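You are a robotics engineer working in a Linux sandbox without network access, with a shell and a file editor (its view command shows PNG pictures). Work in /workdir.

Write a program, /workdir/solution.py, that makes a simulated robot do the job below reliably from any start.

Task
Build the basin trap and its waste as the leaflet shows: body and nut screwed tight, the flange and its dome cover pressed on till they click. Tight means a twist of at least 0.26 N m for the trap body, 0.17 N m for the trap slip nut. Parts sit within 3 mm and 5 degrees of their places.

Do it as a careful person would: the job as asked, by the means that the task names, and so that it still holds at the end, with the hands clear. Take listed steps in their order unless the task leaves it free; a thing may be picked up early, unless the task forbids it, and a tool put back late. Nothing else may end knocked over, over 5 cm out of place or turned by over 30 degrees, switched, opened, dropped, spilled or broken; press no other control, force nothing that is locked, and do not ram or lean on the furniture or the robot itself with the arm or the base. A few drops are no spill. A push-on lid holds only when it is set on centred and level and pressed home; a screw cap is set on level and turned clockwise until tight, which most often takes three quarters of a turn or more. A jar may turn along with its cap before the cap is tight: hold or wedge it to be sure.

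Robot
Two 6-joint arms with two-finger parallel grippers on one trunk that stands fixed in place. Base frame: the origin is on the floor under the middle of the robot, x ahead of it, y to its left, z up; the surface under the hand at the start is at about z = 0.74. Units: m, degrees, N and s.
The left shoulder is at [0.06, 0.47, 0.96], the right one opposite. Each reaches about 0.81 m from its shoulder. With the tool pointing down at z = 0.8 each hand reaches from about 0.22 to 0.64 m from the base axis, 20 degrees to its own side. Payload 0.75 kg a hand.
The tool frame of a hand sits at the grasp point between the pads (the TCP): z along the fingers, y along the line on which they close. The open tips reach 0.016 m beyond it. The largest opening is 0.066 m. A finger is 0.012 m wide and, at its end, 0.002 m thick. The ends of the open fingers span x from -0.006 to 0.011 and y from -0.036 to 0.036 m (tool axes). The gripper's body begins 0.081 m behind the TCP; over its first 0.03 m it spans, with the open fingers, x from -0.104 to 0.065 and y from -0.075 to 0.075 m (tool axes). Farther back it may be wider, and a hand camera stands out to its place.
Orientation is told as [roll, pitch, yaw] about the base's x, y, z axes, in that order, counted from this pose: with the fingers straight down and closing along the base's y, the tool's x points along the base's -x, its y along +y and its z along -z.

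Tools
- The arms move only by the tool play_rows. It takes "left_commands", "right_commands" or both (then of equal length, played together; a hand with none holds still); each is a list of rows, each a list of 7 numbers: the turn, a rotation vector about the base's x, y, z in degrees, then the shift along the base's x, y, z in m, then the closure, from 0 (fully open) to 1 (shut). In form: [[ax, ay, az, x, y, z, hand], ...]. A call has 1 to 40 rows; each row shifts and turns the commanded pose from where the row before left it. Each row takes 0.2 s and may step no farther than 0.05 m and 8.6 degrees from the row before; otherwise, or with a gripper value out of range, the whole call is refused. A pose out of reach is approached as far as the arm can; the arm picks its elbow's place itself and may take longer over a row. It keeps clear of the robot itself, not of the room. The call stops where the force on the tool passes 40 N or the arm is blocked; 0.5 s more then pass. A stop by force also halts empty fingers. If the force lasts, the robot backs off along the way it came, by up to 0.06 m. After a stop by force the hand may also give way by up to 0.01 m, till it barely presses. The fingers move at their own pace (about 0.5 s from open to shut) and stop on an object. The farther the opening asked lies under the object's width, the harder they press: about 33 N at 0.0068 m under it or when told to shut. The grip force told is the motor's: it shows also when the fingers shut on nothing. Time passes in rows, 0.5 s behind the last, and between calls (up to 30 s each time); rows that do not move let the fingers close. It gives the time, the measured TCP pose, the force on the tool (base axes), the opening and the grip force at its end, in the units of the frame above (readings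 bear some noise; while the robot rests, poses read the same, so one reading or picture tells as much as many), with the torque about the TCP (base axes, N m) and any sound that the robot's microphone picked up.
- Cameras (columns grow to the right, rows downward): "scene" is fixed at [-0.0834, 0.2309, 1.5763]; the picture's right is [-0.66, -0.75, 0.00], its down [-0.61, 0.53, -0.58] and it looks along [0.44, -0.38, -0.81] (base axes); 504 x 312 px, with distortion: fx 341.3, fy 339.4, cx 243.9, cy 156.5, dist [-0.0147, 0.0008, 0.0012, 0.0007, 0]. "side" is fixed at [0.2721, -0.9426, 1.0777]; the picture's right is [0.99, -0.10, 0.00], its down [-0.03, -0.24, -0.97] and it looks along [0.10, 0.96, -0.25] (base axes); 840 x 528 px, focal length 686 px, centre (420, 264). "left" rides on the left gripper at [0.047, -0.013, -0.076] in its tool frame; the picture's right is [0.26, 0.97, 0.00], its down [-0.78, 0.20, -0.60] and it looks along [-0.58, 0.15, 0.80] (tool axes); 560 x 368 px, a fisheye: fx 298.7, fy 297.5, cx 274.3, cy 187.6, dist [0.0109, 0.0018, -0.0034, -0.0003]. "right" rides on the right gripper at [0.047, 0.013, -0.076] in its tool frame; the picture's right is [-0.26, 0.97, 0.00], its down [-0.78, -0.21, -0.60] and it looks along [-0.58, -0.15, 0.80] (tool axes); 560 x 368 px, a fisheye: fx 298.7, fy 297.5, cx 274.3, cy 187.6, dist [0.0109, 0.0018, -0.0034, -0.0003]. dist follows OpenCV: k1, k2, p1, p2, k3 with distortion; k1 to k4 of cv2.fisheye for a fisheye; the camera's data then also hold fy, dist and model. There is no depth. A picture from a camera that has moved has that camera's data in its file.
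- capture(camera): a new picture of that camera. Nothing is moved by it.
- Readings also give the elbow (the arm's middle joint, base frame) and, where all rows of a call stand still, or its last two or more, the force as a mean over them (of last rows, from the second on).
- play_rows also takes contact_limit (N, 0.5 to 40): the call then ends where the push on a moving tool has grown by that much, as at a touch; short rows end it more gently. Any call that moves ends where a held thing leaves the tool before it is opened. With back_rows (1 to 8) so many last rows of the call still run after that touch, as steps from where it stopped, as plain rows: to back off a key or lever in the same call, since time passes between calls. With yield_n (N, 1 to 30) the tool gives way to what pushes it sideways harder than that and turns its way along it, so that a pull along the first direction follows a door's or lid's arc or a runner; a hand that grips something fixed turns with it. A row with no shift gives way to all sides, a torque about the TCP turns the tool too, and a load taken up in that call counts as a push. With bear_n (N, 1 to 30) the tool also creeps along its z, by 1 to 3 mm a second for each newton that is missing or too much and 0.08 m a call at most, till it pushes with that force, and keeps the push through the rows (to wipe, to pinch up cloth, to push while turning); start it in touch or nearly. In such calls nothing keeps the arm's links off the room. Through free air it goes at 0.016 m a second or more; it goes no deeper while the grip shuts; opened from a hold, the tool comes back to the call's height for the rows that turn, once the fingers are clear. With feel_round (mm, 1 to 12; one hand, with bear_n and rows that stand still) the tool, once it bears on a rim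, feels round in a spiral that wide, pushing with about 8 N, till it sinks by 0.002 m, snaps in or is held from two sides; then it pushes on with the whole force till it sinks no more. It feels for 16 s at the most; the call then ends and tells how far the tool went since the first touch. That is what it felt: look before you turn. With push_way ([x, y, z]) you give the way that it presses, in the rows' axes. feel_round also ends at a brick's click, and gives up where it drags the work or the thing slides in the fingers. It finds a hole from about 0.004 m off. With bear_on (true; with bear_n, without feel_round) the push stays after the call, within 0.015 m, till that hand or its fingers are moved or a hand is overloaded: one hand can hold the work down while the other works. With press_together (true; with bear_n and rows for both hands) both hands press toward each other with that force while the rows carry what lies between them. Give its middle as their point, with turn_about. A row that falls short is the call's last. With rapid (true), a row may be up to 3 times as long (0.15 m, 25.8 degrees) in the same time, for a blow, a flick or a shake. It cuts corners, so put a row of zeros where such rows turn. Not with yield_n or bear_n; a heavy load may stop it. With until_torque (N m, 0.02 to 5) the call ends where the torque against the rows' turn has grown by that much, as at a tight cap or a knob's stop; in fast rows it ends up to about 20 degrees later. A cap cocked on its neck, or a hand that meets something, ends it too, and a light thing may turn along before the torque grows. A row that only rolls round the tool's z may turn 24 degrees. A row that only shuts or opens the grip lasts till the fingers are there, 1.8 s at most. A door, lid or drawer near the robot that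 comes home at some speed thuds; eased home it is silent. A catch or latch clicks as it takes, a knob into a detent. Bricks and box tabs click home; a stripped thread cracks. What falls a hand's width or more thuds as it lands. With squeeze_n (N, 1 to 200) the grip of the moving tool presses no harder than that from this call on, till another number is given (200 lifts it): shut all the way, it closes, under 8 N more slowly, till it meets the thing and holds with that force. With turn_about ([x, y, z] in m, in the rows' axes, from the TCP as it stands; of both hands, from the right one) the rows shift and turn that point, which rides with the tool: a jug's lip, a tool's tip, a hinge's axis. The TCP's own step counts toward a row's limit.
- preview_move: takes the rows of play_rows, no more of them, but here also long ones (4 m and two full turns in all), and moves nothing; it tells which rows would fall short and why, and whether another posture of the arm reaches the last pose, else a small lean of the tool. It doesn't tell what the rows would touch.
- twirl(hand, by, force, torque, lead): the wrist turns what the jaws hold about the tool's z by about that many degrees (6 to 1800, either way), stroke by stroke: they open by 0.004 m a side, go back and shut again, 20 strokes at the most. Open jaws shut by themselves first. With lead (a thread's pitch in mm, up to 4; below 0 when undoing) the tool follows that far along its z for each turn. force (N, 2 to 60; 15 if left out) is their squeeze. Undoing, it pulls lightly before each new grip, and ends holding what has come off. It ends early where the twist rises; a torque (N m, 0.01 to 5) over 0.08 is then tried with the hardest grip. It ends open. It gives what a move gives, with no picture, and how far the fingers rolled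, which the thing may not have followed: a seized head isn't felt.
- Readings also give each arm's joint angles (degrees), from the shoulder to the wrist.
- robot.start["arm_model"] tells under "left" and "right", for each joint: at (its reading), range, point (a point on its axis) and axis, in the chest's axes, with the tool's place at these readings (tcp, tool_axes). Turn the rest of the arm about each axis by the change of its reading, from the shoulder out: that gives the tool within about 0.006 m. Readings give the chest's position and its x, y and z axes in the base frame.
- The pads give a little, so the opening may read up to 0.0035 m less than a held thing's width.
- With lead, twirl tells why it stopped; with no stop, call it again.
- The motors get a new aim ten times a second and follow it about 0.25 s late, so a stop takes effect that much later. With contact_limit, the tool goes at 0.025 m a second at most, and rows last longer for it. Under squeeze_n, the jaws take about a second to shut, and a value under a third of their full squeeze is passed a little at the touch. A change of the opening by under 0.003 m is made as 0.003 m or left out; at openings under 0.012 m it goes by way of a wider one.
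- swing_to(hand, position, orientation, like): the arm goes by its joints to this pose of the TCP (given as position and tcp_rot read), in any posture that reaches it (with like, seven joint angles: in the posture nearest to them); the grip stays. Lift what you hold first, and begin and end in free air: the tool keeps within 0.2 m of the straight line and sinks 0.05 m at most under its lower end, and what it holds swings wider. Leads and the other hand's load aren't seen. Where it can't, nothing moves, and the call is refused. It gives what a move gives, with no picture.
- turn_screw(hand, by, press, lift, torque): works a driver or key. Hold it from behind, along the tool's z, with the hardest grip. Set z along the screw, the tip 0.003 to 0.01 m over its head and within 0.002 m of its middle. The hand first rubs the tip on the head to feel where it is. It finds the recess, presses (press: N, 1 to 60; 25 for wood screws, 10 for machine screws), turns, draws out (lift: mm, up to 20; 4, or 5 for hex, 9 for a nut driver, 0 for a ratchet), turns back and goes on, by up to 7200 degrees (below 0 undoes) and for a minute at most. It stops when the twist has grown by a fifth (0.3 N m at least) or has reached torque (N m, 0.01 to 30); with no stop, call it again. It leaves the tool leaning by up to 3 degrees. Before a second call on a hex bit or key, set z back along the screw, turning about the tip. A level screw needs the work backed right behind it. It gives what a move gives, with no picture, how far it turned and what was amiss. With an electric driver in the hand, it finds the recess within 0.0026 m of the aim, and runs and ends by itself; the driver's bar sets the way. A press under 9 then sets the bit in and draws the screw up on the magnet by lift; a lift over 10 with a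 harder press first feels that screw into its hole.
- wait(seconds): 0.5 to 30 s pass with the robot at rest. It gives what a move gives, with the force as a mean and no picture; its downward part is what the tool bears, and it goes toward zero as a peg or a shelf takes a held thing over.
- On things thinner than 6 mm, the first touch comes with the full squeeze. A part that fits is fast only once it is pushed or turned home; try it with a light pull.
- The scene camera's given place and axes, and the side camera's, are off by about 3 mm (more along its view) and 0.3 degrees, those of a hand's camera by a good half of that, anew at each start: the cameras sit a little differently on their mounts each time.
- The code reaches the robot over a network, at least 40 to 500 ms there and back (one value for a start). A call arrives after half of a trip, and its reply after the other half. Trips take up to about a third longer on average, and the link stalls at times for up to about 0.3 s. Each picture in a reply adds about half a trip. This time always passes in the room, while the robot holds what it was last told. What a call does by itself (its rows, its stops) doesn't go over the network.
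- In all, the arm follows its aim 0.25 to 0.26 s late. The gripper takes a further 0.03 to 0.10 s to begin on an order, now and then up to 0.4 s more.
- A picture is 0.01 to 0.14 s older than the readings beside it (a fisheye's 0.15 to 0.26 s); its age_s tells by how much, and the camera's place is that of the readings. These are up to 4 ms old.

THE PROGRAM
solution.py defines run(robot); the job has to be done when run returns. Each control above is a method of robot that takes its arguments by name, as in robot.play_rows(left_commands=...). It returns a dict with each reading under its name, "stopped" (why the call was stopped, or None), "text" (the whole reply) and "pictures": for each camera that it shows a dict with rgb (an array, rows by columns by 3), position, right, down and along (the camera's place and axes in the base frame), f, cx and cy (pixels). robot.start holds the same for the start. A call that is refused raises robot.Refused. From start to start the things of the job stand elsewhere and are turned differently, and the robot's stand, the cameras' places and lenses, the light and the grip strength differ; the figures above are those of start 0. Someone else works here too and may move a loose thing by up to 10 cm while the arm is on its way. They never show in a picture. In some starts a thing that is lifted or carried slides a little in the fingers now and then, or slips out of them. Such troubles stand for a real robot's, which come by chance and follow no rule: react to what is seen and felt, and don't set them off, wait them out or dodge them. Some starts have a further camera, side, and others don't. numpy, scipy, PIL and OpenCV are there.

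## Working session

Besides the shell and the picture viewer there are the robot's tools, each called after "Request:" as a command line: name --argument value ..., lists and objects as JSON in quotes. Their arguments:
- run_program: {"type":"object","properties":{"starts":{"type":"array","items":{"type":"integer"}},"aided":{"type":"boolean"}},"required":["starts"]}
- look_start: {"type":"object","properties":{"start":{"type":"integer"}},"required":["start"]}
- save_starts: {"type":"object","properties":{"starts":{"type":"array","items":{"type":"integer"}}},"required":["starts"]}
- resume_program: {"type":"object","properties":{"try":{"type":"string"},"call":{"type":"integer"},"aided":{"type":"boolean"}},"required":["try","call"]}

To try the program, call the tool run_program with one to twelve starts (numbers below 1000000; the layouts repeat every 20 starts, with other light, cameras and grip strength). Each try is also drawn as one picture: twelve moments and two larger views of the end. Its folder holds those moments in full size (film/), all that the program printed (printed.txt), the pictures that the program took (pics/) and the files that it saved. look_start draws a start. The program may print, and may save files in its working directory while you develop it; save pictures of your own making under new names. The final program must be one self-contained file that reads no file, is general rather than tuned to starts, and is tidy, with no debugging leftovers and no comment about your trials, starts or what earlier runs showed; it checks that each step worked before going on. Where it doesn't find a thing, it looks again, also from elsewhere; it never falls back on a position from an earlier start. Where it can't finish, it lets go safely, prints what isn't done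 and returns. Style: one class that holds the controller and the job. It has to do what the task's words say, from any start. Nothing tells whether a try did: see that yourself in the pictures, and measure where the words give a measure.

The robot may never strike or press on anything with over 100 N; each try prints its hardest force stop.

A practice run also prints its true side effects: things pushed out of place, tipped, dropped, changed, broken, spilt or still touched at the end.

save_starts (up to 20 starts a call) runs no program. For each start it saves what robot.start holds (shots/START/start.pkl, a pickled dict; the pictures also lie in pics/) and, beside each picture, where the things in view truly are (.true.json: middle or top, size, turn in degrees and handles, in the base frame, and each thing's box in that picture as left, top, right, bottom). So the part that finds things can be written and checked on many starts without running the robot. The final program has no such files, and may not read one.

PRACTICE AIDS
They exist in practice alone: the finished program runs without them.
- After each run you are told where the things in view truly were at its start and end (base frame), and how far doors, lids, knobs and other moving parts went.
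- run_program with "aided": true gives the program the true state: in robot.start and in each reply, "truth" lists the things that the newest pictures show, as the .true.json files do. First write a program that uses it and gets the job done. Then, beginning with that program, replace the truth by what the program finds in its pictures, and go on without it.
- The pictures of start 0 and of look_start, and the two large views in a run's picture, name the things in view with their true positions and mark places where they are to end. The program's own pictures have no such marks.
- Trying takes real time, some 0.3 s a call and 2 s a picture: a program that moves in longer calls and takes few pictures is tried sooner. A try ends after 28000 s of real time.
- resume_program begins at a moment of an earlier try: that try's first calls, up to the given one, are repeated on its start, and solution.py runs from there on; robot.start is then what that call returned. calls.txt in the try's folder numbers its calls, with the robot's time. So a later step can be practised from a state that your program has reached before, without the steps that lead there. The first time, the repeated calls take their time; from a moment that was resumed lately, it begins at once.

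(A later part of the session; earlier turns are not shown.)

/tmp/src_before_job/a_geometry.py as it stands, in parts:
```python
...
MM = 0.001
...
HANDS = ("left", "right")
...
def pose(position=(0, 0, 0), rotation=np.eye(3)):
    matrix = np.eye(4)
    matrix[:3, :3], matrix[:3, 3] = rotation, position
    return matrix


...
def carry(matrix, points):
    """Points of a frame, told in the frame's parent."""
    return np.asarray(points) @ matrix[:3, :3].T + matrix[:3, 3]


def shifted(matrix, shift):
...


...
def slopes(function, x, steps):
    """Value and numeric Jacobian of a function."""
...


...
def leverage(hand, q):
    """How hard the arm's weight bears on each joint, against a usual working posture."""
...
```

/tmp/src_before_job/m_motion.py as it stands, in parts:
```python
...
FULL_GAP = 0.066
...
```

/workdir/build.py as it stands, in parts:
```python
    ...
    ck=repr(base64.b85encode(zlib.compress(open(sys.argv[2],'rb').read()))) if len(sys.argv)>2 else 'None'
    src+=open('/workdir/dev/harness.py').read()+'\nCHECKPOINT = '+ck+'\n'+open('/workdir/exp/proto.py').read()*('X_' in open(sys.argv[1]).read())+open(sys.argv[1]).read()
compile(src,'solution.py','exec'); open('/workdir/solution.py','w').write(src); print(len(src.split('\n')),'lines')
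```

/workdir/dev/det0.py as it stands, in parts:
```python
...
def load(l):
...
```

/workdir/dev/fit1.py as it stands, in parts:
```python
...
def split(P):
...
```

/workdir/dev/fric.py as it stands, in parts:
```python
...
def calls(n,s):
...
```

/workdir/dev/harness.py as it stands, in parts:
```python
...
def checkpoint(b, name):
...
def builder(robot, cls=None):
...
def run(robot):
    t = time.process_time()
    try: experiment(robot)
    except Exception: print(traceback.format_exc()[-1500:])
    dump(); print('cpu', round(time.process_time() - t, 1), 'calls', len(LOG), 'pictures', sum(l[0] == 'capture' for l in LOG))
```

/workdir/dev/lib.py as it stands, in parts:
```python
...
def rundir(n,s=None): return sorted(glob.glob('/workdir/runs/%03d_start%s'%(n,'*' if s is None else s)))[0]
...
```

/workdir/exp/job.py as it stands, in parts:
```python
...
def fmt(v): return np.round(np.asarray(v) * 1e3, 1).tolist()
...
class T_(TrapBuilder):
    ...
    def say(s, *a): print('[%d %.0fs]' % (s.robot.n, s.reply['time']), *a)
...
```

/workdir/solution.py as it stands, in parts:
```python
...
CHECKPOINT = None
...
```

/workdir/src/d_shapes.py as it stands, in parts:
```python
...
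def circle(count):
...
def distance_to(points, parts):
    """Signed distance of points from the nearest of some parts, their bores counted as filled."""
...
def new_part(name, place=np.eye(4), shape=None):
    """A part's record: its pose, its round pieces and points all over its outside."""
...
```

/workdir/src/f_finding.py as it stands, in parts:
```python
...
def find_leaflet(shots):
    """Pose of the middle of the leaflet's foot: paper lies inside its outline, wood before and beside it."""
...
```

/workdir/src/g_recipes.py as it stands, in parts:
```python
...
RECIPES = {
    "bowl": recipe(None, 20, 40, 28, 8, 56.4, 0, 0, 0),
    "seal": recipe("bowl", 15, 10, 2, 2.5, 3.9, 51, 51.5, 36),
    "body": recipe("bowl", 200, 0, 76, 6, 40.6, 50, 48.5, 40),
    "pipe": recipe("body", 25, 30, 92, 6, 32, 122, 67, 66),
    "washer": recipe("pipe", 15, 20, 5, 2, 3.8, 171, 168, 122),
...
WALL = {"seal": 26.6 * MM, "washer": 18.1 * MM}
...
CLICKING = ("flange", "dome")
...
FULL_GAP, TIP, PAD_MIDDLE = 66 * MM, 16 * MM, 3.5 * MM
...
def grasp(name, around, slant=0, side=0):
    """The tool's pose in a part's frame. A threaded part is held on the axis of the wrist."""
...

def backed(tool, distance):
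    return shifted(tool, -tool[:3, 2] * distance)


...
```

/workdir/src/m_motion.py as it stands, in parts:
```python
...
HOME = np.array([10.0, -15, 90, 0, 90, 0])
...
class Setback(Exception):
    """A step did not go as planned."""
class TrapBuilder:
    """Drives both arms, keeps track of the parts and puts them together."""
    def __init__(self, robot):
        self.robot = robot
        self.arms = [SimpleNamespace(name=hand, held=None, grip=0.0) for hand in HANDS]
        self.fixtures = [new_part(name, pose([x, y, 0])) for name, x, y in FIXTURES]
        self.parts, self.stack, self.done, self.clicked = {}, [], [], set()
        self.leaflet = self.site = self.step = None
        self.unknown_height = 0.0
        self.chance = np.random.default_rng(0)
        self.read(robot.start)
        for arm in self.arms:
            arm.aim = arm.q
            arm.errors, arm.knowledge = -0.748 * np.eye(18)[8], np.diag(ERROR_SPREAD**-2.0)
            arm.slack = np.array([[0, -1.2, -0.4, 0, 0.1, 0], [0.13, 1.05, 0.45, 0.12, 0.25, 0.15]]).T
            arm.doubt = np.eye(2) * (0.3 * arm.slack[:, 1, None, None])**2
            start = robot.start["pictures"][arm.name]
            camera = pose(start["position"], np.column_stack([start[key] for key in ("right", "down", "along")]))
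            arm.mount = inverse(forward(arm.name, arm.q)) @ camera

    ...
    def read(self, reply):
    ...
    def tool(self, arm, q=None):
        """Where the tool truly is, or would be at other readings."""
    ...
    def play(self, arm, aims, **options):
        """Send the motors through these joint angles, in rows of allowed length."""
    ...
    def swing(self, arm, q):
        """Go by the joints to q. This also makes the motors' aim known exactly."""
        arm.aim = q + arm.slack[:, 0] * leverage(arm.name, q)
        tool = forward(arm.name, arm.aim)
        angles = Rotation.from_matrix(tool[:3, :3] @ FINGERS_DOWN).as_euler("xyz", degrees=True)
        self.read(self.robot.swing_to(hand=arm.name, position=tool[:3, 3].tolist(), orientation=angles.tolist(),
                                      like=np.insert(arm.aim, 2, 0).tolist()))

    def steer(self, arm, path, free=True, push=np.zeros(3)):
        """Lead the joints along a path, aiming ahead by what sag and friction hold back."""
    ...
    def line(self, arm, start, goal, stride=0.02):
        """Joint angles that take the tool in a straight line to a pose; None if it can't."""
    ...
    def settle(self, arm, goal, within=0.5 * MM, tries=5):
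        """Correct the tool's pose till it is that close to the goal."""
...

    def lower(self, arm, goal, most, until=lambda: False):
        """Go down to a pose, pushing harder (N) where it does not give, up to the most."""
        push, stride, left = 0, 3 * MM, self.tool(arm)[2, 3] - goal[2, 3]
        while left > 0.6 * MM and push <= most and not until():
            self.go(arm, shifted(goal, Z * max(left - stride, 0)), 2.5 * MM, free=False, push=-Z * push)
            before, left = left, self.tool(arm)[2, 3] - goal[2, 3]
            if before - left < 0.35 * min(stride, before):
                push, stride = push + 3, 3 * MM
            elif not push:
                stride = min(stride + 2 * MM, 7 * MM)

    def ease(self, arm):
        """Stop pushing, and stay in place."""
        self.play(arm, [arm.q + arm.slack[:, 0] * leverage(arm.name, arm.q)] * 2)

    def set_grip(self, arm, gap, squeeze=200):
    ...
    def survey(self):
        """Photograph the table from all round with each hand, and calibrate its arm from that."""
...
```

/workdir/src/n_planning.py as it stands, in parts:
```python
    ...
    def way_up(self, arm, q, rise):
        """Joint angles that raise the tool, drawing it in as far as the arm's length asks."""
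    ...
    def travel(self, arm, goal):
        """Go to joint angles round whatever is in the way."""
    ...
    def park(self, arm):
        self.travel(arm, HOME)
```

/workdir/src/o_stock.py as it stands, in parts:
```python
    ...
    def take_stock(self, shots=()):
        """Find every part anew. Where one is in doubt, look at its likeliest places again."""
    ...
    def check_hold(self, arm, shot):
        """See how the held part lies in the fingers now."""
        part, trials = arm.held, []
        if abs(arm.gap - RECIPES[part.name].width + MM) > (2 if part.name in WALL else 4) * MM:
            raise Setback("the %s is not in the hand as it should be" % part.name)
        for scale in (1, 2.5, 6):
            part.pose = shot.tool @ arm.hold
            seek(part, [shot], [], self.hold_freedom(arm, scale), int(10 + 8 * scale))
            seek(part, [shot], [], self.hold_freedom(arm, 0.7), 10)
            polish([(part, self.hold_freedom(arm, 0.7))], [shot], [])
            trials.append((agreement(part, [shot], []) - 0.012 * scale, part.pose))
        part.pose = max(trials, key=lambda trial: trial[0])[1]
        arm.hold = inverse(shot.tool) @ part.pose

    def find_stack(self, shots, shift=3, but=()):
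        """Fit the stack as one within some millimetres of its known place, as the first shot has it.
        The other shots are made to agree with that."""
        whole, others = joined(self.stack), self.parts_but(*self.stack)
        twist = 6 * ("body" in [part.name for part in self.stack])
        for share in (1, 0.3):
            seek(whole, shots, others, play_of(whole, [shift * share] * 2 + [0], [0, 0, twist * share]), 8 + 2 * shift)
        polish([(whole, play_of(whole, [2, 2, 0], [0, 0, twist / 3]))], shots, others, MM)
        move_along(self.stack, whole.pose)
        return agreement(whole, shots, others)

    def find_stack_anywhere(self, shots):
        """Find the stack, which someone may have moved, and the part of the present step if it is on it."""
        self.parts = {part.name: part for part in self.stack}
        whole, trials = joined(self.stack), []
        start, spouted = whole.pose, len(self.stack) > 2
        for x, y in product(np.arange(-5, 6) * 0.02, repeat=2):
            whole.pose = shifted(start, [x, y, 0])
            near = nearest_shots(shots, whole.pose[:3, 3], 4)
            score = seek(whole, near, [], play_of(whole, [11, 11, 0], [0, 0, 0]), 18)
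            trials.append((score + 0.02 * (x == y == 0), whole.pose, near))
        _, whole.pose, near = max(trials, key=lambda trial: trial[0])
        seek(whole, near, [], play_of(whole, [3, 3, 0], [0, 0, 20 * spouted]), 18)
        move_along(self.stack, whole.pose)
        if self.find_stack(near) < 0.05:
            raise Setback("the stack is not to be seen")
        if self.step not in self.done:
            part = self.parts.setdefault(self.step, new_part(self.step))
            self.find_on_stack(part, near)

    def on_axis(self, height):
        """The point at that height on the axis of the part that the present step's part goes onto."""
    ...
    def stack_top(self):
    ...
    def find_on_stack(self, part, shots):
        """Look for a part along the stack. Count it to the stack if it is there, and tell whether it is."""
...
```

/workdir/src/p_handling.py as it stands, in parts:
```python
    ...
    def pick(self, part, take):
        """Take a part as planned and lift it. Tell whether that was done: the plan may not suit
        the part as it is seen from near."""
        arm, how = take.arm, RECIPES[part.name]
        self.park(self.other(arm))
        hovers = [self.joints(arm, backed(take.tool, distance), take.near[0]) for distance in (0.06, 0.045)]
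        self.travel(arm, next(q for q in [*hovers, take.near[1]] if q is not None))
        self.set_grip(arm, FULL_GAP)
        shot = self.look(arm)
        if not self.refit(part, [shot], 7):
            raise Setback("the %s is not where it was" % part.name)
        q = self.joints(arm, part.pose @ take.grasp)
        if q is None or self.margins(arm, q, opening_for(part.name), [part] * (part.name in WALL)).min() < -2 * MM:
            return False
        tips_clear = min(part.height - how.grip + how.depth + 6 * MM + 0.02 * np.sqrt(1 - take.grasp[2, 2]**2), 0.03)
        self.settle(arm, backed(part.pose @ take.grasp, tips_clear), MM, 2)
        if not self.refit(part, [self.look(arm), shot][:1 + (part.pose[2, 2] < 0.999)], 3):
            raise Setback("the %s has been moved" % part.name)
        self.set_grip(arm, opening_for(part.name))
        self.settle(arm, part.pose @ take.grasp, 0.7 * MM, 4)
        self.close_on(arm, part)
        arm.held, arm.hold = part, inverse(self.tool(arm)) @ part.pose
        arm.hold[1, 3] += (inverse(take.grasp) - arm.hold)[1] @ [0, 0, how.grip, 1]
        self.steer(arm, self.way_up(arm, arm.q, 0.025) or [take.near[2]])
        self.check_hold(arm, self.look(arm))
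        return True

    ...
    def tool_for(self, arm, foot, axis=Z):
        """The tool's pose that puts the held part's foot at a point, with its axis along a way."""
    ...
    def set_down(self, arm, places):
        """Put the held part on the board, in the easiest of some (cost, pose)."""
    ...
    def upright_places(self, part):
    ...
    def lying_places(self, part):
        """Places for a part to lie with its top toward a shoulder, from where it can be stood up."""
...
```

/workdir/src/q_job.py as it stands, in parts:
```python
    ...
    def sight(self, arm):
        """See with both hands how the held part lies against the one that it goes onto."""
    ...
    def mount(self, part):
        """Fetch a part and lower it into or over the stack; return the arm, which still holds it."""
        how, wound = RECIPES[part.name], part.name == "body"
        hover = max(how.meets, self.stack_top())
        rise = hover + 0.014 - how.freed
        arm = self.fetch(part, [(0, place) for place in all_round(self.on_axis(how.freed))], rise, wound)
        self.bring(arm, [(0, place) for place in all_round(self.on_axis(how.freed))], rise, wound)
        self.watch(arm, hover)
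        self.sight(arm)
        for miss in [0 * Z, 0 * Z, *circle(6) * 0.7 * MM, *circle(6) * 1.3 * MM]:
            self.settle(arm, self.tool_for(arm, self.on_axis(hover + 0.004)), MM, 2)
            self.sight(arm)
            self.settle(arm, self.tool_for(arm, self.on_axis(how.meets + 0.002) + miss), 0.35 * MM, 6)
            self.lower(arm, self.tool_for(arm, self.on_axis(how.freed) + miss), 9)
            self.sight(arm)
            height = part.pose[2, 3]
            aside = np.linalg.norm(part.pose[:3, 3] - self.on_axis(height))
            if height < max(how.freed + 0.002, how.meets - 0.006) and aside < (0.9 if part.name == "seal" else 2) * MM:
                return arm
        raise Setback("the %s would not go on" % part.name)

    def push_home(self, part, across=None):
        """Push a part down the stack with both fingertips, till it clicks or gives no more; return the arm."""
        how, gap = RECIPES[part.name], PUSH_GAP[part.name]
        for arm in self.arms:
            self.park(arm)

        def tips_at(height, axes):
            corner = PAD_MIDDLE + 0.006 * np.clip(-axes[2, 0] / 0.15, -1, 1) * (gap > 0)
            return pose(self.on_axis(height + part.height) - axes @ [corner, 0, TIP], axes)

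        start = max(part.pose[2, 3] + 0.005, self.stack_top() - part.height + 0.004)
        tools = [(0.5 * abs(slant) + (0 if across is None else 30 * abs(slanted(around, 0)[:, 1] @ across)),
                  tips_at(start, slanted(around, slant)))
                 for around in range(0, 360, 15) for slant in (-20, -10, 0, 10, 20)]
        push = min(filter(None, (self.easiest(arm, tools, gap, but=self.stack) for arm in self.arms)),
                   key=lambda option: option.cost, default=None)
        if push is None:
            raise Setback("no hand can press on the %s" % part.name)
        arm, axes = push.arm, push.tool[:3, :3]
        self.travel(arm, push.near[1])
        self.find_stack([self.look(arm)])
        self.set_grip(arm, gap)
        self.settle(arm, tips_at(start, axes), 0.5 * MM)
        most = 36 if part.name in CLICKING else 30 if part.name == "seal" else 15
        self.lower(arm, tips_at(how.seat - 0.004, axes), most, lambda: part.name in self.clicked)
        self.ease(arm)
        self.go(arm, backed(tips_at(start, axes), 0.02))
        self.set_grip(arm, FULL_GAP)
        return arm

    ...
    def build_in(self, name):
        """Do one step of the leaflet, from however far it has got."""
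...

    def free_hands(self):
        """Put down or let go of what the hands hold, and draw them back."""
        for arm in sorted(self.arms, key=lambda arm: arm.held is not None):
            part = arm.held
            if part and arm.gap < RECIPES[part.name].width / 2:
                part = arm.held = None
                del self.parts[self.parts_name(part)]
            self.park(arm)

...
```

```bash
cd /workdir && cat > dev/fric2.py <<'EOF'
__name__='x'; exec(open('/workdir/dev/fric.py').read())
np.set_printoptions(precision=2,floatmode='fixed',sign=' ')
for s in (20,21):
  for h in HANDS:
    C=[c for c in calls(33,s) if c.h==h]
    D=np.array([np.delete(c.r[h+'_joint angles'],2)-c.q1 for c in C]); print(s,h,len(C),'raw-sharp mean',D.mean(0),'sd',D.std(0))
for c in calls(33,21):
    if 98<=c.k<=118: print(c.k,np.delete(c.r['left_joint angles'],2),c.r['left_position'],c.r['left_tcp_rot'],'sharp',c.q1[:5], 'R',c.r['right_joint angles'][:6:2],c.r['right_position'],c.r['right_tcp_rot'])
L=pickle.load(open(rundir(33,21)+'/log.pkl','rb'))
for name,kw,r,k in L:
    if name=='capture' and kw['camera']=='left' and 95<k<125:
        p=r['pictures']['left']; print(k,list(r.keys())[:4],p['position'],p['along'])
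EOF
python dev/fric2.py
```

```text
20 left 13 raw-sharp mean [ 0.02  0.07 -0.09 -0.02  0.02 -0.02] sd [ 0.04  0.04  0.04  0.04  0.05  0.05]
20 right 62 raw-sharp mean [-0.00  0.07 -0.09 -0.01  0.02 -0.03] sd [ 0.04  0.04  0.04  0.05  0.04  0.04]
21 left 90 raw-sharp mean [-0.00  0.07 -0.09 -0.00  0.03 -0.03] sd [ 0.03  0.03  0.04  0.03  0.04  0.04]
21 right 19 raw-sharp mean [ 0.02  0.07 -0.09 -0.01  0.03 -0.04] sd [ 0.04  0.03  0.04  0.05  0.05  0.05]
98 [54.80 43.30 70.10  0.30 67.90 -3.10] [0.3588, 0.0446, 0.8185] [-0.3, 1.3, -57.8] sharp [ 54.82  43.25  70.18   0.26  67.91] R [81.4, 0.0, -56.0] [0.2628, -0.002, 0.8531] [-3.2, -43.5, 14.5]
99 [54.80 43.30 70.40  0.30 67.60 -2.90] [0.3583, 0.0454, 0.8172] [-0.3, 1.3, -57.5] sharp [ 54.81  43.19  70.56   0.28  67.61] R [81.4, 0.0, -56.0] [0.2627, -0.0019, 0.8532] [-3.2, -43.5, 14.5]
102 [54.90 43.20 70.70 -0.20 67.40 -2.60] [0.3587, 0.0463, 0.8165] [0.1, 1.3, -57.5] sharp [54.88 43.13 70.82 -0.17 67.38] R [81.4, 0.0, -56.0] [0.2625, -0.0022, 0.8529] [-3.2, -43.5, 14.5]
103 [54.90 43.20 70.60 -0.20 67.60 -2.50] [0.3585, 0.0462, 0.8171] [0.1, 1.4, -57.5] sharp [54.91 43.13 70.69 -0.18 67.60] R [81.5, 0.0, -56.0] [0.2624, -0.0022, 0.853] [-3.2, -43.5, 14.5]
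104 [54.90 43.20 70.80 -0.20 67.40 -2.50] [0.3585, 0.046, 0.8166] [0.1, 1.3, -57.5] sharp [54.92 43.13 70.80 -0.18 67.38] R [81.5, 0.0, -56.0] [0.2624, -0.0021, 0.853] [-3.2, -43.6, 14.5]
105 [54.90 43.20 70.60 -0.20 67.60 -2.50] [0.3583, 0.0462, 0.8174] [0.1, 1.4, -57.5] sharp [54.92 43.09 70.71 -0.18 67.62] R [81.5, 0.0, -56.1] [0.2623, -0.0021, 0.853] [-3.2, -43.6, 14.5]
106 [55.00 43.20 71.00 -0.20 67.40 -2.40] [0.3575, 0.047, 0.8156] [0.1, 1.5, -57.4] sharp [54.95 43.10 71.07 -0.18 67.36] R [81.5, 0.0, -56.1] [0.2623, -0.002, 0.8531] [-3.2, -43.6, 14.5]
109 [55.00 42.90 71.20  0.00 67.10 -2.40] [0.3574, 0.0459, 0.8175] [-0.1, 1.1, -57.3] sharp [ 54.94  42.81  71.22   0.05  67.09] R [81.5, 0.0, -56.1] [0.2623, -0.002, 0.8531] [-3.2, -43.6, 14.5]
112 [54.90 43.00 70.80  0.00 67.60 -2.50] [0.3582, 0.0465, 0.8183] [-0.1, 1.3, -57.3] sharp [ 54.84  42.89  70.90   0.04  67.56] R [81.5, 0.0, -56.1] [0.2622, -0.002, 0.8531] [-3.2, -43.6, 14.5]
113 [54.90 43.20 70.50  0.10 67.70 -2.50] [0.3585, 0.0455, 0.8177] [-0.1, 1.3, -57.3] sharp [ 54.86  43.14  70.56   0.06  67.64] R [81.5, 0.0, -56.1] [0.2622, -0.002, 0.8531] [-3.2, -43.6, 14.5]
114 [54.90 43.20 70.80  0.00 67.50 -2.50] [0.3579, 0.0468, 0.8164] [-0.1, 1.5, -57.3] sharp [ 54.85  43.10  70.90   0.03  67.53] R [81.5, 0.0, -56.1] [0.2622, -0.0019, 0.8531] [-3.2, -43.6, 14.5]
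115 [54.80 43.20 70.80  0.10 67.40 -2.50] [0.3581, 0.0463, 0.8164] [-0.2, 1.3, -57.3] sharp [ 54.82  43.09  70.92   0.14  67.35] R [81.5, 0.0, -56.1] [0.2622, -0.0019, 0.8531] [-3.2, -43.6, 14.5]
116 [54.80 43.20 70.70  0.00 67.60 -2.50] [0.3582, 0.0467, 0.8169] [-0.1, 1.5, -57.3] sharp [ 54.82  43.11  70.78   0.03  67.63] R [81.5, 0.0, -56.1] [0.2621, -0.0019, 0.8531] [-3.2, -43.6, 14.5]
117 [54.80 43.20 70.40  0.10 67.60 -2.50] [0.3591, 0.0448, 0.8181] [-0.1, 1.1, -57.3] sharp [ 54.85  43.14  70.46   0.07  67.54] R [81.5, 0.0, -56.1] [0.2621, -0.0019, 0.8531] [-3.2, -43.6, 14.5]
118 [54.80 43.50 70.70  0.00 67.50 -2.50] [0.3579, 0.047, 0.8137] [-0.1, 1.7, -57.3] sharp [ 54.83  43.45  70.79   0.03  67.48] R [81.5, 0.0, -56.1] [0.2621, -0.0019, 0.8531] [-3.2, -43.6, 14.5]
96 ['stopped', 'taken', 'truth', 'pictures'] [ 0.32  0.08  0.91] [ 0.43 -0.39 -0.81]
100 ['stopped', 'taken', 'truth', 'pictures'] [ 0.32  0.08  0.89] [ 0.43 -0.39 -0.82]
107 ['stopped', 'taken', 'truth', 'pictures'] [ 0.32  0.08  0.89] [ 0.43 -0.39 -0.82]
110 ['stopped', 'taken', 'truth', 'pictures'] [ 0.32  0.08  0.89] [ 0.43 -0.39 -0.81]
119 ['stopped', 'taken', 'truth', 'pictures'] [ 0.32  0.08  0.89] [ 0.43 -0.38 -0.82]
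123 ['stopped', 'taken', 'truth', 'pictures'] [ 0.32  0.08  0.90] [ 0.43 -0.38 -0.82]
```

```bash
cd /workdir && cat > exp/e10.py <<'EOF'
def experiment(robot):
    b = builder(robot); arm = b.arms[0]
    np.set_printoptions(precision=2, floatmode='fixed', sign=' ')
    q0 = np.array([55, 30, 65, 0, 80, 0.])
    b.swing(b.arms[1], HOME); b.swing(arm, q0); rest = arm.aim.copy()
    def go(aim, n=2, tag=''):
        q = arm.q; b.play(arm, [aim] * n); print(tag, 'aim-rest', (aim - rest)[:5], 'q-q0', (arm.q - q0)[:5], 'd', (arm.q - q)[:5])
    for j, st, n in ((0, .05, 8), (2, .12, 8), (4, .08, 8), (1, .25, 8)):
        for k in [*range(1, n + 1), *range(n - 2, -n - 1, -2), 0]:
            go(rest + np.eye(6)[j] * st * k, tag='j%d' % j)
    b.swing(arm, q0 + 3); b.swing(arm, q0)
    for k in range(10):
        lead = rest + np.array([.2 + .04 * k, 0, .5 + .1 * k, 0, .3 + .08 * k, 0])
        q = arm.q; b.play(arm, [lead] * 3 + [rest + (lead - rest) * .5]); print('pulse', (lead - arm.q)[:5], 'd', (arm.q - q)[:5])
    for k in range(10):
        lead = rest + np.array([.6 + .04 * k, (-1) ** k * .9, 1.5 + .1 * k, 0, 1.1 + .08 * k, 0])
        q = arm.q; b.play(arm, [lead] * 3 + [lead - [.2, lead[1] - rest[1], .4, 0, .3, 0]]); print('pulse+j1', (lead - arm.q)[:5], 'd', (arm.q - q)[:5])
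EOF
python build.py exp/e10.py
```

```text
1820 lines
```

Request:
run_program --starts '[21]'

```text
start 21: the program ran to its end; ended at 107 s after 92 calls; force stops 0; side effects: none; picture: runs/034_start21/film.png
truly, at the start (base frame, m): trap bowl middle [0.326, 0.047, 0.773], turned -19.0 degrees; large trap seal middle [0.369, 0.146, 0.757], turned -90.0 degrees; trap inlet pipe middle [0.567, 0.005, 0.8], turned -14.0 degrees; trap cone washer middle [0.434, 0.235, 0.758], turned -90.0 degrees; trap slip ring middle [0.354, 0.235, 0.756], turned -90.0 degrees; hair catcher basket middle [0.501, 0.216, 0.767], turned 50.0 degrees; trap body middle [0.491, -0.09, 0.776], turned -16.0 degrees; trap slip nut middle [0.348, -0.146, 0.76], turned 142.0 degrees; basin waste flange middle [0.477, -0.297, 0.764], turned -13.0 degrees; waste dome cover middle [0.333, -0.277, 0.752], turned -24.0 degrees; teal work board middle [0.444, 0.01, 0.753], turned -90.0 degrees; basin trap leaflet middle [0.735, 0.044, 0.873], turned -86.0 degrees
truly, at the end (base frame, m): trap bowl middle [0.326, 0.047, 0.773], turned -19.0 degrees; large trap seal middle [0.369, 0.146, 0.757], turned -90.0 degrees; trap inlet pipe middle [0.567, 0.005, 0.8], turned -14.0 degrees; trap cone washer middle [0.434, 0.235, 0.758], turned -90.0 degrees; trap slip ring middle [0.354, 0.235, 0.756], turned -90.0 degrees; hair catcher basket middle [0.501, 0.216, 0.767], turned 50.0 degrees; trap body middle [0.491, -0.09, 0.776], turned -16.0 degrees; trap slip nut middle [0.348, -0.146, 0.76], turned 142.0 degrees; basin waste flange middle [0.477, -0.297, 0.764], turned -13.0 degrees; waste dome cover middle [0.333, -0.277, 0.752], turned -24.0 degrees; teal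 work board middle [0.444, 0.01, 0.753], turned -90.0 degrees; basin trap leaflet middle [0.735, 0.044, 0.873], turned -86.0 degrees
.00  0.00] q-q0 [ 0.17  0.77 -0.12 -0.01  0.38] d [ 0.02  0.07 -0.03  0.00  0.35]
j1 aim-rest [ 0.00  1.00  0.00  0.00  0.00] q-q0 [ 0.15  0.80 -0.18  0.09  0.40] d [-0.02  0.03 -0.06  0.10  0.02]
j1 aim-rest [ 0.00  0.50  0.00  0.00  0.00] q-q0 [ 0.14  0.76 -0.16  0.10  0.36] d [-0.01 -0.03  0.02  0.00 -0.04]
j1 aim-rest [ 0.00  0.00  0.00  0.00  0.00] q-q0 [ 0.14  0.75 -0.16  0.10  0.25] d [ 0.00 -0.01  0.00 -0.00 -0.10]
j1 aim-rest [ 0.00 -0.50  0.00  0.00  0.00] q-q0 [ 0.14  0.68 -0.07 -0.11  0.15] d [-0.00 -0.07  0.09 -0.21 -0.11]
j1 aim-rest [ 0.00 -1.00  0.00  0.00  0.00] q-q0 [ 0.16  0.40 -0.15 -0.11  0.15] d [ 0.02 -0.28 -0.08  0.00  0.00]
j1 aim-rest [ 0.00 -1.50  0.00  0.00  0.00] q-q0 [ 0.15 -0.16 -0.07 -0.11  0.13] d [-0.01 -0.56  0.08 -0.00 -0.02]
j1 aim-rest [ 0.00 -2.00  0.00  0.00  0.00] q-q0 [ 0.13 -0.57 -0.02 -0.11  0.13] d [-0.02 -0.41  0.05 -0.00 -0.00]
j1 aim-rest [ 0.00  0.00  0.00  0.00  0.00] q-q0 [ 0.19 -0.58  0.00 -0.11 -0.07] d [ 0.06 -0.02  0.02  0.00 -0.20]
pulse [-0.01 -2.50 -0.30 -0.00 -0.12] d [-0.03 -0.35 -0.01 -0.09 -0.13]
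pulse [ 0.04 -2.46 -0.17  0.00 -0.18] d [-0.02 -0.04 -0.03 -0.00  0.14]
pulse [ 0.09 -2.44 -0.06  0.00  0.27] d [-0.00 -0.02 -0.01 -0.00 -0.38]
pulse [ 0.13 -2.44  0.04  0.00 -0.13] d [-0.01  0.00 -0.00 -0.00  0.48]
pulse [ 0.17 -2.39 -0.20  0.00  0.04] d [-0.00 -0.06  0.34 -0.00 -0.08]
pulse [ 0.16 -2.34 -0.12 -0.00  0.19] d [ 0.05 -0.05  0.02  0.00 -0.07]
pulse [ 0.21 -2.30 -0.08 -0.01 -0.10] d [-0.01 -0.04  0.06  0.00  0.37]
pulse [ 0.20 -2.26 -0.05 -0.00  0.10] d [ 0.05 -0.04  0.07 -0.00 -0.13]
pulse [ 0.20 -2.24  0.10 -0.00  0.02] d [ 0.04 -0.02 -0.05 -0.00  0.16]
pulse [ 0.16 -2.16  0.02 -0.00  0.16] d [ 0.08 -0.08  0.18 -0.00 -0.06]
pulse+j1 [ 0.13 -1.26  0.23  0.09 -0.12] d [ 0.07  0.00 -0.11 -0.09  0.36]
pulse+j1 [ 0.13 -2.83  0.25  0.10 -0.13] d [ 0.04 -0.24  0.07 -0.01  0.09]
pulse+j1 [ 0.21 -1.06  0.07 -0.00  0.05] d [-0.05  0.04  0.28  0.11 -0.10]
pulse+j1 [ 0.09 -2.79  0.17  0.01  0.17] d [ 0.16 -0.07  0.01 -0.01 -0.04]
pulse+j1 [ 0.09 -0.99 -0.04  0.11  0.16] d [ 0.04 -0.01  0.31 -0.10  0.09]
pulse+j1 [ 0.14 -2.74  0.01  0.11  0.26] d [-0.01 -0.05  0.04 -0.00 -0.02]
pulse+j1 [ 0.18 -0.92 -0.01 -0.00  0.12] d [-0.01 -0.02  0.13  0.11  0.22]
pulse+j1 [ 0.22 -2.69  0.13 -0.00 -0.04] d [ 0.01 -0.02 -0.04  0.00  0.24]
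pulse+j1 [ 0.21 -0.86 -0.02  0.09  0.25] d [ 0.05 -0.03  0.25 -0.09 -0.20]
pulse+j1 [ 0.12 -2.44 -0.27 -0.00  0.34] d [ 0.13 -0.22  0.35  0.10 -0.01]
cpu 0.5 calls 93 pictures 0
```

```bash
cd /workdir && python - <<'EOF'
import re
for l in open('runs/034_start21/printed.txt'):
    v=[list(map(float,x.split())) for x in re.findall(r'\[([^\]]*)\]',l)]
    if l[0]=='j':
        j=int(l[1]); print('%s %.2f>%.2f(o%.2f)'%(l[:2],v[0][j],v[1][j],max(abs(x) for i,x in enumerate(v[2]) if i!=j)),end=' | ' if v[0][j] else '\n')
    elif l[0]=='p': print(l.strip())
EOF
```

```text
j0 0.05>-0.18(o0.11) | j0 0.10>-0.01(o0.36) | j0 0.15>0.03(o0.08) | j0 0.20>0.07(o0.05) | j0 0.25>0.14(o0.05) | j0 0.30>0.18(o0.06) | j0 0.35>0.19(o0.07) | j0 0.40>0.36(o0.10) | j0 0.30>0.36(o0.02) | j0 0.20>0.36(o0.01) | j0 0.10>0.35(o0.03) | j0 0.00>0.37(o0.21)
j0 -0.10>0.18(o0.06) | j0 -0.20>0.17(o0.05) | j0 -0.30>0.14(o0.03) | j0 -0.40>-0.30(o0.40) | j0 0.00>-0.00(o0.20)
j2 0.12>-0.20(o0.02) | j2 0.24>-0.17(o0.02) | j2 0.36>-0.15(o0.04) | j2 0.48>0.01(o0.03) | j2 0.60>0.21(o0.10) | j2 0.72>0.30(o0.04) | j2 0.84>0.38(o0.06) | j2 0.96>0.85(o0.07) | j2 0.72>0.86(o0.01) | j2 0.48>0.81(o0.03) | j2 0.24>0.42(o0.18) | j2 0.00>0.40(o0.16)
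j2 -0.24>-0.06(o0.12) | j2 -0.48>-0.32(o0.04) | j2 -0.72>-0.30(o0.06) | j2 -0.96>-0.72(o0.11) | j2 0.00>-0.44(o0.20)
j4 0.08>0.02(o0.11) | j4 0.16>0.07(o0.32) | j4 0.24>-0.01(o0.10) | j4 0.32>0.41(o0.02) | j4 0.40>0.46(o0.05) | j4 0.48>0.45(o0.01) | j4 0.56>0.44(o0.04) | j4 0.64>0.52(o0.06) | j4 0.48>0.51(o0.02) | j4 0.32>0.54(o0.02) | j4 0.16>0.34(o0.03) | j4 0.00>0.31(o0.01)
j4 -0.16>0.32(o0.07) | j4 -0.32>0.06(o0.05) | j4 -0.48>0.06(o0.04) | j4 -0.64>-0.13(o0.09) | j4 0.00>-0.02(o0.10)
j1 0.25>-0.36(o0.32) | j1 0.50>-0.38(o0.08) | j1 0.75>-0.32(o0.06) | j1 1.00>0.11(o0.20) | j1 1.25>0.11(o0.01) | j1 1.50>0.57(o0.20) | j1 1.75>0.59(o0.02) | j1 2.00>0.70(o0.31) | j1 1.50>0.77(o0.35) | j1 1.00>0.80(o0.10) | j1 0.50>0.76(o0.04) | j1 0.00>0.75(o0.10)
j1 -0.50>0.68(o0.21) | j1 -1.00>0.40(o0.08) | j1 -1.50>-0.16(o0.08) | j1 -2.00>-0.57(o0.05) | j1 0.00>-0.58(o0.20)
pulse [-0.01 -2.50 -0.30 -0.00 -0.12] d [-0.03 -0.35 -0.01 -0.09 -0.13]
pulse [ 0.04 -2.46 -0.17  0.00 -0.18] d [-0.02 -0.04 -0.03 -0.00  0.14]
pulse [ 0.09 -2.44 -0.06  0.00  0.27] d [-0.00 -0.02 -0.01 -0.00 -0.38]
pulse [ 0.13 -2.44  0.04  0.00 -0.13] d [-0.01  0.00 -0.00 -0.00  0.48]
pulse [ 0.17 -2.39 -0.20  0.00  0.04] d [-0.00 -0.06  0.34 -0.00 -0.08]
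pulse [ 0.16 -2.34 -0.12 -0.00  0.19] d [ 0.05 -0.05  0.02  0.00 -0.07]
pulse [ 0.21 -2.30 -0.08 -0.01 -0.10] d [-0.01 -0.04  0.06  0.00  0.37]
pulse [ 0.20 -2.26 -0.05 -0.00  0.10] d [ 0.05 -0.04  0.07 -0.00 -0.13]
pulse [ 0.20 -2.24  0.10 -0.00  0.02] d [ 0.04 -0.02 -0.05 -0.00  0.16]
pulse [ 0.16 -2.16  0.02 -0.00  0.16] d [ 0.08 -0.08  0.18 -0.00 -0.06]
pulse+j1 [ 0.13 -1.26  0.23  0.09 -0.12] d [ 0.07  0.00 -0.11 -0.09  0.36]
pulse+j1 [ 0.13 -2.83  0.25  0.10 -0.13] d [ 0.04 -0.24  0.07 -0.01  0.09]
pulse+j1 [ 0.21 -1.06  0.07 -0.00  0.05] d [-0.05  0.04  0.28  0.11 -0.10]
pulse+j1 [ 0.09 -2.79  0.17  0.01  0.17] d [ 0.16 -0.07  0.01 -0.01 -0.04]
pulse+j1 [ 0.09 -0.99 -0.04  0.11  0.16] d [ 0.04 -0.01  0.31 -0.10  0.09]
pulse+j1 [ 0.14 -2.74  0.01  0.11  0.26] d [-0.01 -0.05  0.04 -0.00 -0.02]
pulse+j1 [ 0.18 -0.92 -0.01 -0.00  0.12] d [-0.01 -0.02  0.13  0.11  0.22]
pulse+j1 [ 0.22 -2.69  0.13 -0.00 -0.04] d [ 0.01 -0.02 -0.04  0.00  0.24]
pulse+j1 [ 0.21 -0.86 -0.02  0.09  0.25] d [ 0.05 -0.03  0.25 -0.09 -0.20]
pulse+j1 [ 0.12 -2.44 -0.27 -0.00  0.34] d [ 0.13 -0.22  0.35  0.10 -0.01]
```

```bash
cd /workdir && python - <<'EOF'
def sub(f,*pairs):
    s=open(f).read()
    for a,b in pairs:
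        assert s.count(a)==1,(f,a,s.count(a)); s=s.replace(a,b)
    open(f,'w').write(s)
open('dev/sub.py','w').write('''def sub(f,*pairs):
    f='/workdir/'+f; s=open(f).read()
    for a,b in pairs:
        assert s.count(a)==1,(f,a,s.count(a)); s=s.replace(a,b)
    open(f,'w').write(s)
def cut(f,a,b,new):
    f='/workdir/'+f; s=open(f).read(); i=s.index(a); j=s.index(b,i) if b else len(s); open(f,'w').write(s[:i]+new+s[j:])
''')
exec(open('dev/sub.py').read())
sub('src/m_motion.py',
("held=None, grip=0.0)","held=None, grip=0.0, adrift=False)"),
("""                arm.aim = arm.q
                raise""","""                arm.aim, arm.adrift = arm.q, True
                raise"""),
("""        arm.aim = q + arm.slack[:, 0] * leverage(arm.name, q)
""","""        arm.aim, arm.adrift = q + arm.slack[:, 0] * leverage(arm.name, q), False
"""))
cut('src/m_motion.py','    def lower(','    def ease(','''    def dip(self, arm, point, target, depth):
        """Take a point of the tool down through a target, and on by a depth. Every joint that moves
        lands a little off, so the wrist is trimmed first, and then the shoulder moves alone."""
        for tries_left in range(10, -1, -1):
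            at, slope = slopes(lambda q: carry(self.tool(arm, q), point), arm.q, [0.01] * 6)
            change = np.zeros(6)
            change[[1, 3, 4]] = np.linalg.lstsq(slope[:, [1, 3, 4]], target - at, rcond=0.05)[0]
            off = abs(change) * np.linalg.norm(slope, axis=0) * [0, 0, 0, 1, 1, 0] > (0.4 - 0.02 * tries_left) * MM
            if not off.any() or not tries_left:
                break
            self.steer(arm, [arm.q + change * off])
        dip = np.eye(6)[1] * (target[2] - depth - at[2]) / slope[2, 1]
        self.steer(arm, [arm.q + dip / 2, arm.q + dip], free=False)

    def lower(self, arm, goal, most, until=lambda: False):
        """Go down to a pose, pushing harder (N) where it does not give, up to the most."""
        push, stride, left = 0, 3 * MM, self.tool(arm)[2, 3] - goal[2, 3]
        while left > 0.6 * MM and push <= most and not until():
            try:
                self.go(arm, shifted(goal, Z * max(left - stride, 0)), 1.5 * MM, free=False, push=-Z * push)
            except Setback:
                if "force" in str(self.reply["stopped"]):
                    return
                raise
            before, left = left, self.tool(arm)[2, 3] - goal[2, 3]
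            if before - left < 0.35 * min(stride, before):
                push, stride = push + 3, 3 * MM
            elif not push:
                stride = min(stride + 2 * MM, 7 * MM, max(left / 2, 3 * MM))

''')
sub('src/n_planning.py',("""        self.travel(arm, HOME)
""","""        self.travel(arm, HOME)
        if arm.adrift:
            self.swing(arm, HOME)
"""))
sub('src/p_handling.py',
("""        tips_clear = min(part.height - how.grip + how.depth + 6 * MM + 0.02 * np.sqrt(1 - take.grasp[2, 2]**2), 0.03)
""","""        tips_clear = min(part.height - how.grip + how.depth + 6 * MM + 0.02 * np.hypot(*take.grasp[:2, 2]), 0.03)
"""),
("""        if abs(arm.gap - RECIPES[part.name].width + MM) > (2 if part.name in WALL else 4) * MM:
            raise Setback("the fingers did not""","""        if not grips(arm, part):
            raise Setback("the fingers did not"""))
sub('src/o_stock.py',
("""        if abs(arm.gap - RECIPES[part.name].width + MM) > (2 if part.name in WALL else 4) * MM:
""","""        if not grips(arm, part):
"""),
("""        self.parts = {part.name: part for part in self.stack}
        whole, trials""","""        self.stack = [part for part in self.stack if part.name in self.done]
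        present = self.parts.get(self.step) or new_part(self.step)
        self.parts = {part.name: part for part in self.stack}
        whole, trials"""),
("""        if self.step not in self.done:
            part = self.parts.setdefault(self.step, new_part(self.step))
            self.find_on_stack(part, near)
""","""        if self.step not in self.done:
            self.find_on_stack(present, near)
"""),
("def find_stack(self, shots, shift=3, but=()):","def find_stack(self, shots, shift=3):"))
sub('src/g_recipes.py',("def backed(","""def grips(arm, part):
    \"\"\"Whether the fingers stand as far apart as they do on this part; their pads give a little.\"\"\"
    return abs(arm.gap - RECIPES[part.name].width + MM) < (2 if part.name in WALL else 4) * MM


def backed("""))
cut('src/q_job.py','        for miss in [0 * Z','    def push_home','''        for miss in [0 * Z, 0 * Z, *circle(6) * 0.6 * MM, *circle(6) * 1.2 * MM]:
            self.settle(arm, self.tool_for(arm, self.on_axis(hover + 0.005)), MM, 2)
            self.sight(arm)
            self.settle(arm, self.tool_for(arm, self.on_axis(how.meets + 0.004) + miss), 1.2 * MM, 3)
            self.dip(arm, carry(arm.hold, Z * (hover - how.meets)), self.on_axis(hover) + miss,
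                     min(how.meets - how.freed, 0.004))
            self.lower(arm, self.tool_for(arm, self.on_axis(how.freed) + miss), 9)
            self.sight(arm)
            height = part.pose[2, 3]
            aside = np.linalg.norm(part.pose[:3, 3] - self.on_axis(height))
            if height < max(how.freed + 0.002, how.meets - 0.006) and aside < (1 if part.name == "seal" else 2) * MM:
                return arm
        raise Setback("the %s would not go on" % part.name)

''')
sub('src/q_job.py',
("""        def tips_at(height, axes):
            corner = PAD_MIDDLE + 0.006 * np.clip(-axes[2, 0] / 0.15, -1, 1) * (gap > 0)
            return pose(self.on_axis(height + part.height) - axes @ [corner, 0, TIP], axes)

        start = max(part.pose[2, 3] + 0.005, self.stack_top() - part.height + 0.004)
""","""        def touching(axes):
            return np.array([PAD_MIDDLE + 0.006 * np.clip(-axes[2, 0] / 0.15, -1, 1) * (gap > 0), 0, TIP])

        def tips_at(height, axes):
            return pose(self.on_axis(height) - axes @ touching(axes), axes)

        top = self.stack_top()
        start = top + 0.005
"""),
("""        self.settle(arm, tips_at(start, axes), 0.5 * MM)
        most = 36 if part.name in CLICKING else 30 if part.name == "seal" else 15
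        self.lower(arm, tips_at(how.seat - 0.004, axes), most, lambda: part.name in self.clicked)
""","""        self.settle(arm, tips_at(start, axes), 1.2 * MM, 3)
        self.dip(arm, touching(axes), self.on_axis(top), 0.002)
        most, past = (36, 0.005) if part.name in CLICKING else (30 if part.name == "seal" else 15, 0.5 * MM)
        self.lower(arm, tips_at(how.seat + part.height - past, axes), most, lambda: part.name in self.clicked)
"""))
cut('src/q_job.py','    def free_hands(',None,'''    def free_hand(self, arm):
        """Put down what a hand holds, or let it go where it is already on the stack; then draw back."""
        part = arm.held
        if part and not grips(arm, part):
            del self.parts[part.name]
            arm.held = None
        elif part and not (self.stack and distance_to(part.pose[None, :3, 3], self.stack)[0] < -4 * MM):
            try:
                self.steer(arm, self.way_up(arm, arm.q, 0.02) or [arm.q])
                self.set_down(arm, self.upright_places(part) + self.lying_places(part))
            except Setback:
                if arm.held:
                    self.lower(arm, shifted(self.tool(arm), -Z * part.skin.dot(part.pose[2, :3]).min()
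                                            - Z * (part.pose[2, 3] + 0.008)), 3)
        if np.abs(arm.q - HOME).max() > 3:
            self.ease(arm)
            arm.held = None
            self.set_grip(arm, min(arm.gap + 0.009, FULL_GAP))
            self.steer(arm, self.line(arm, arm.q, backed(self.tool(arm), 0.03)) or [arm.q])
            self.steer(arm, self.way_up(arm, arm.q, 0.04) or [arm.q])
        self.set_grip(arm, FULL_GAP)
        self.park(arm)

    def free_hands(self):
        for arm in sorted(self.arms, key=lambda arm: arm.held is not None):
            self.free_hand(arm)

    def work(self):
        """Find the things and do the steps that are left."""
        if self.leaflet is None:
            shots = self.survey()
            self.leaflet = find_leaflet(shots)
            self.take_stock(shots)
        else:
            self.free_hands()
            self.take_stock()
        self.carry_on()

    def carry_on(self):
        for self.step in RECIPES:
            if self.step not in self.done:
                self.build_in(self.step)
                self.done.append(self.step)
        for arm in self.arms:
            self.park(arm)

    def build(self):
        """Do the job, starting afresh from a look round after each setback."""
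        for _ in range(12):
            try:
                return self.work()
            except (Setback, self.robot.Refused) as setback:
                print("Setback:", setback)
        self.free_hands()
        print("Not done:", ", ".join(name for name in RECIPES if name not in self.done))
        return None
''')
cut('exp/job.py','def experiment(',None,'''    def dip(s, arm, point, target, depth):
        n = s.robot.n; TrapBuilder.dip(s, arm, point, target, depth); s.say('  dipped in', s.robot.n - n, 'off', fmt(carry(s.tool(arm), point) - target), 'F', s.reply[arm.name + '_ft_force'])
    def work(s):
        s.setbacks = getattr(s, 'setbacks', -1) + 1
        if s.setbacks > MAX_SETBACKS: raise RuntimeError('too many setbacks')
        try:
            if s.resumed: s.resumed = False; return s.carry_on()
            checkpoint(s, 'work%d' % s.setbacks); return TrapBuilder.work(s)
        except Setback as e:
            s.say('SETBACK', e, [f.name for f in traceback.extract_tb(e.__traceback__) if f.name not in ('steer', 'play')][-7:]); raise
MAX_SETBACKS = 3
def experiment(robot):
    b = builder(robot, T_); b.resumed = CHECKPOINT is not None and not getattr(b, 'from_work', 0); b.build(); b.say('finished', b.done)
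    print('\\n' * 1 + '.' * 1500); b.say('finished', len(b.done), 'setbacks', b.setbacks)
''')
sub('exp/job.py',("checkpoint(s, 'work%d' % s.setbacks); return","s.from_work = 1; checkpoint(s, 'work%d' % s.setbacks); s.from_work = 0; return"))
sub('dev/harness.py',("except Exception: print(traceback.format_exc()[-1500:])","except Exception: print(traceback.format_exc()[-2500:]); print('.' * 1200); print(traceback.format_exc()[-200:])"))
EOF
python build.py exp/job.py
```

```text
2088 lines
```

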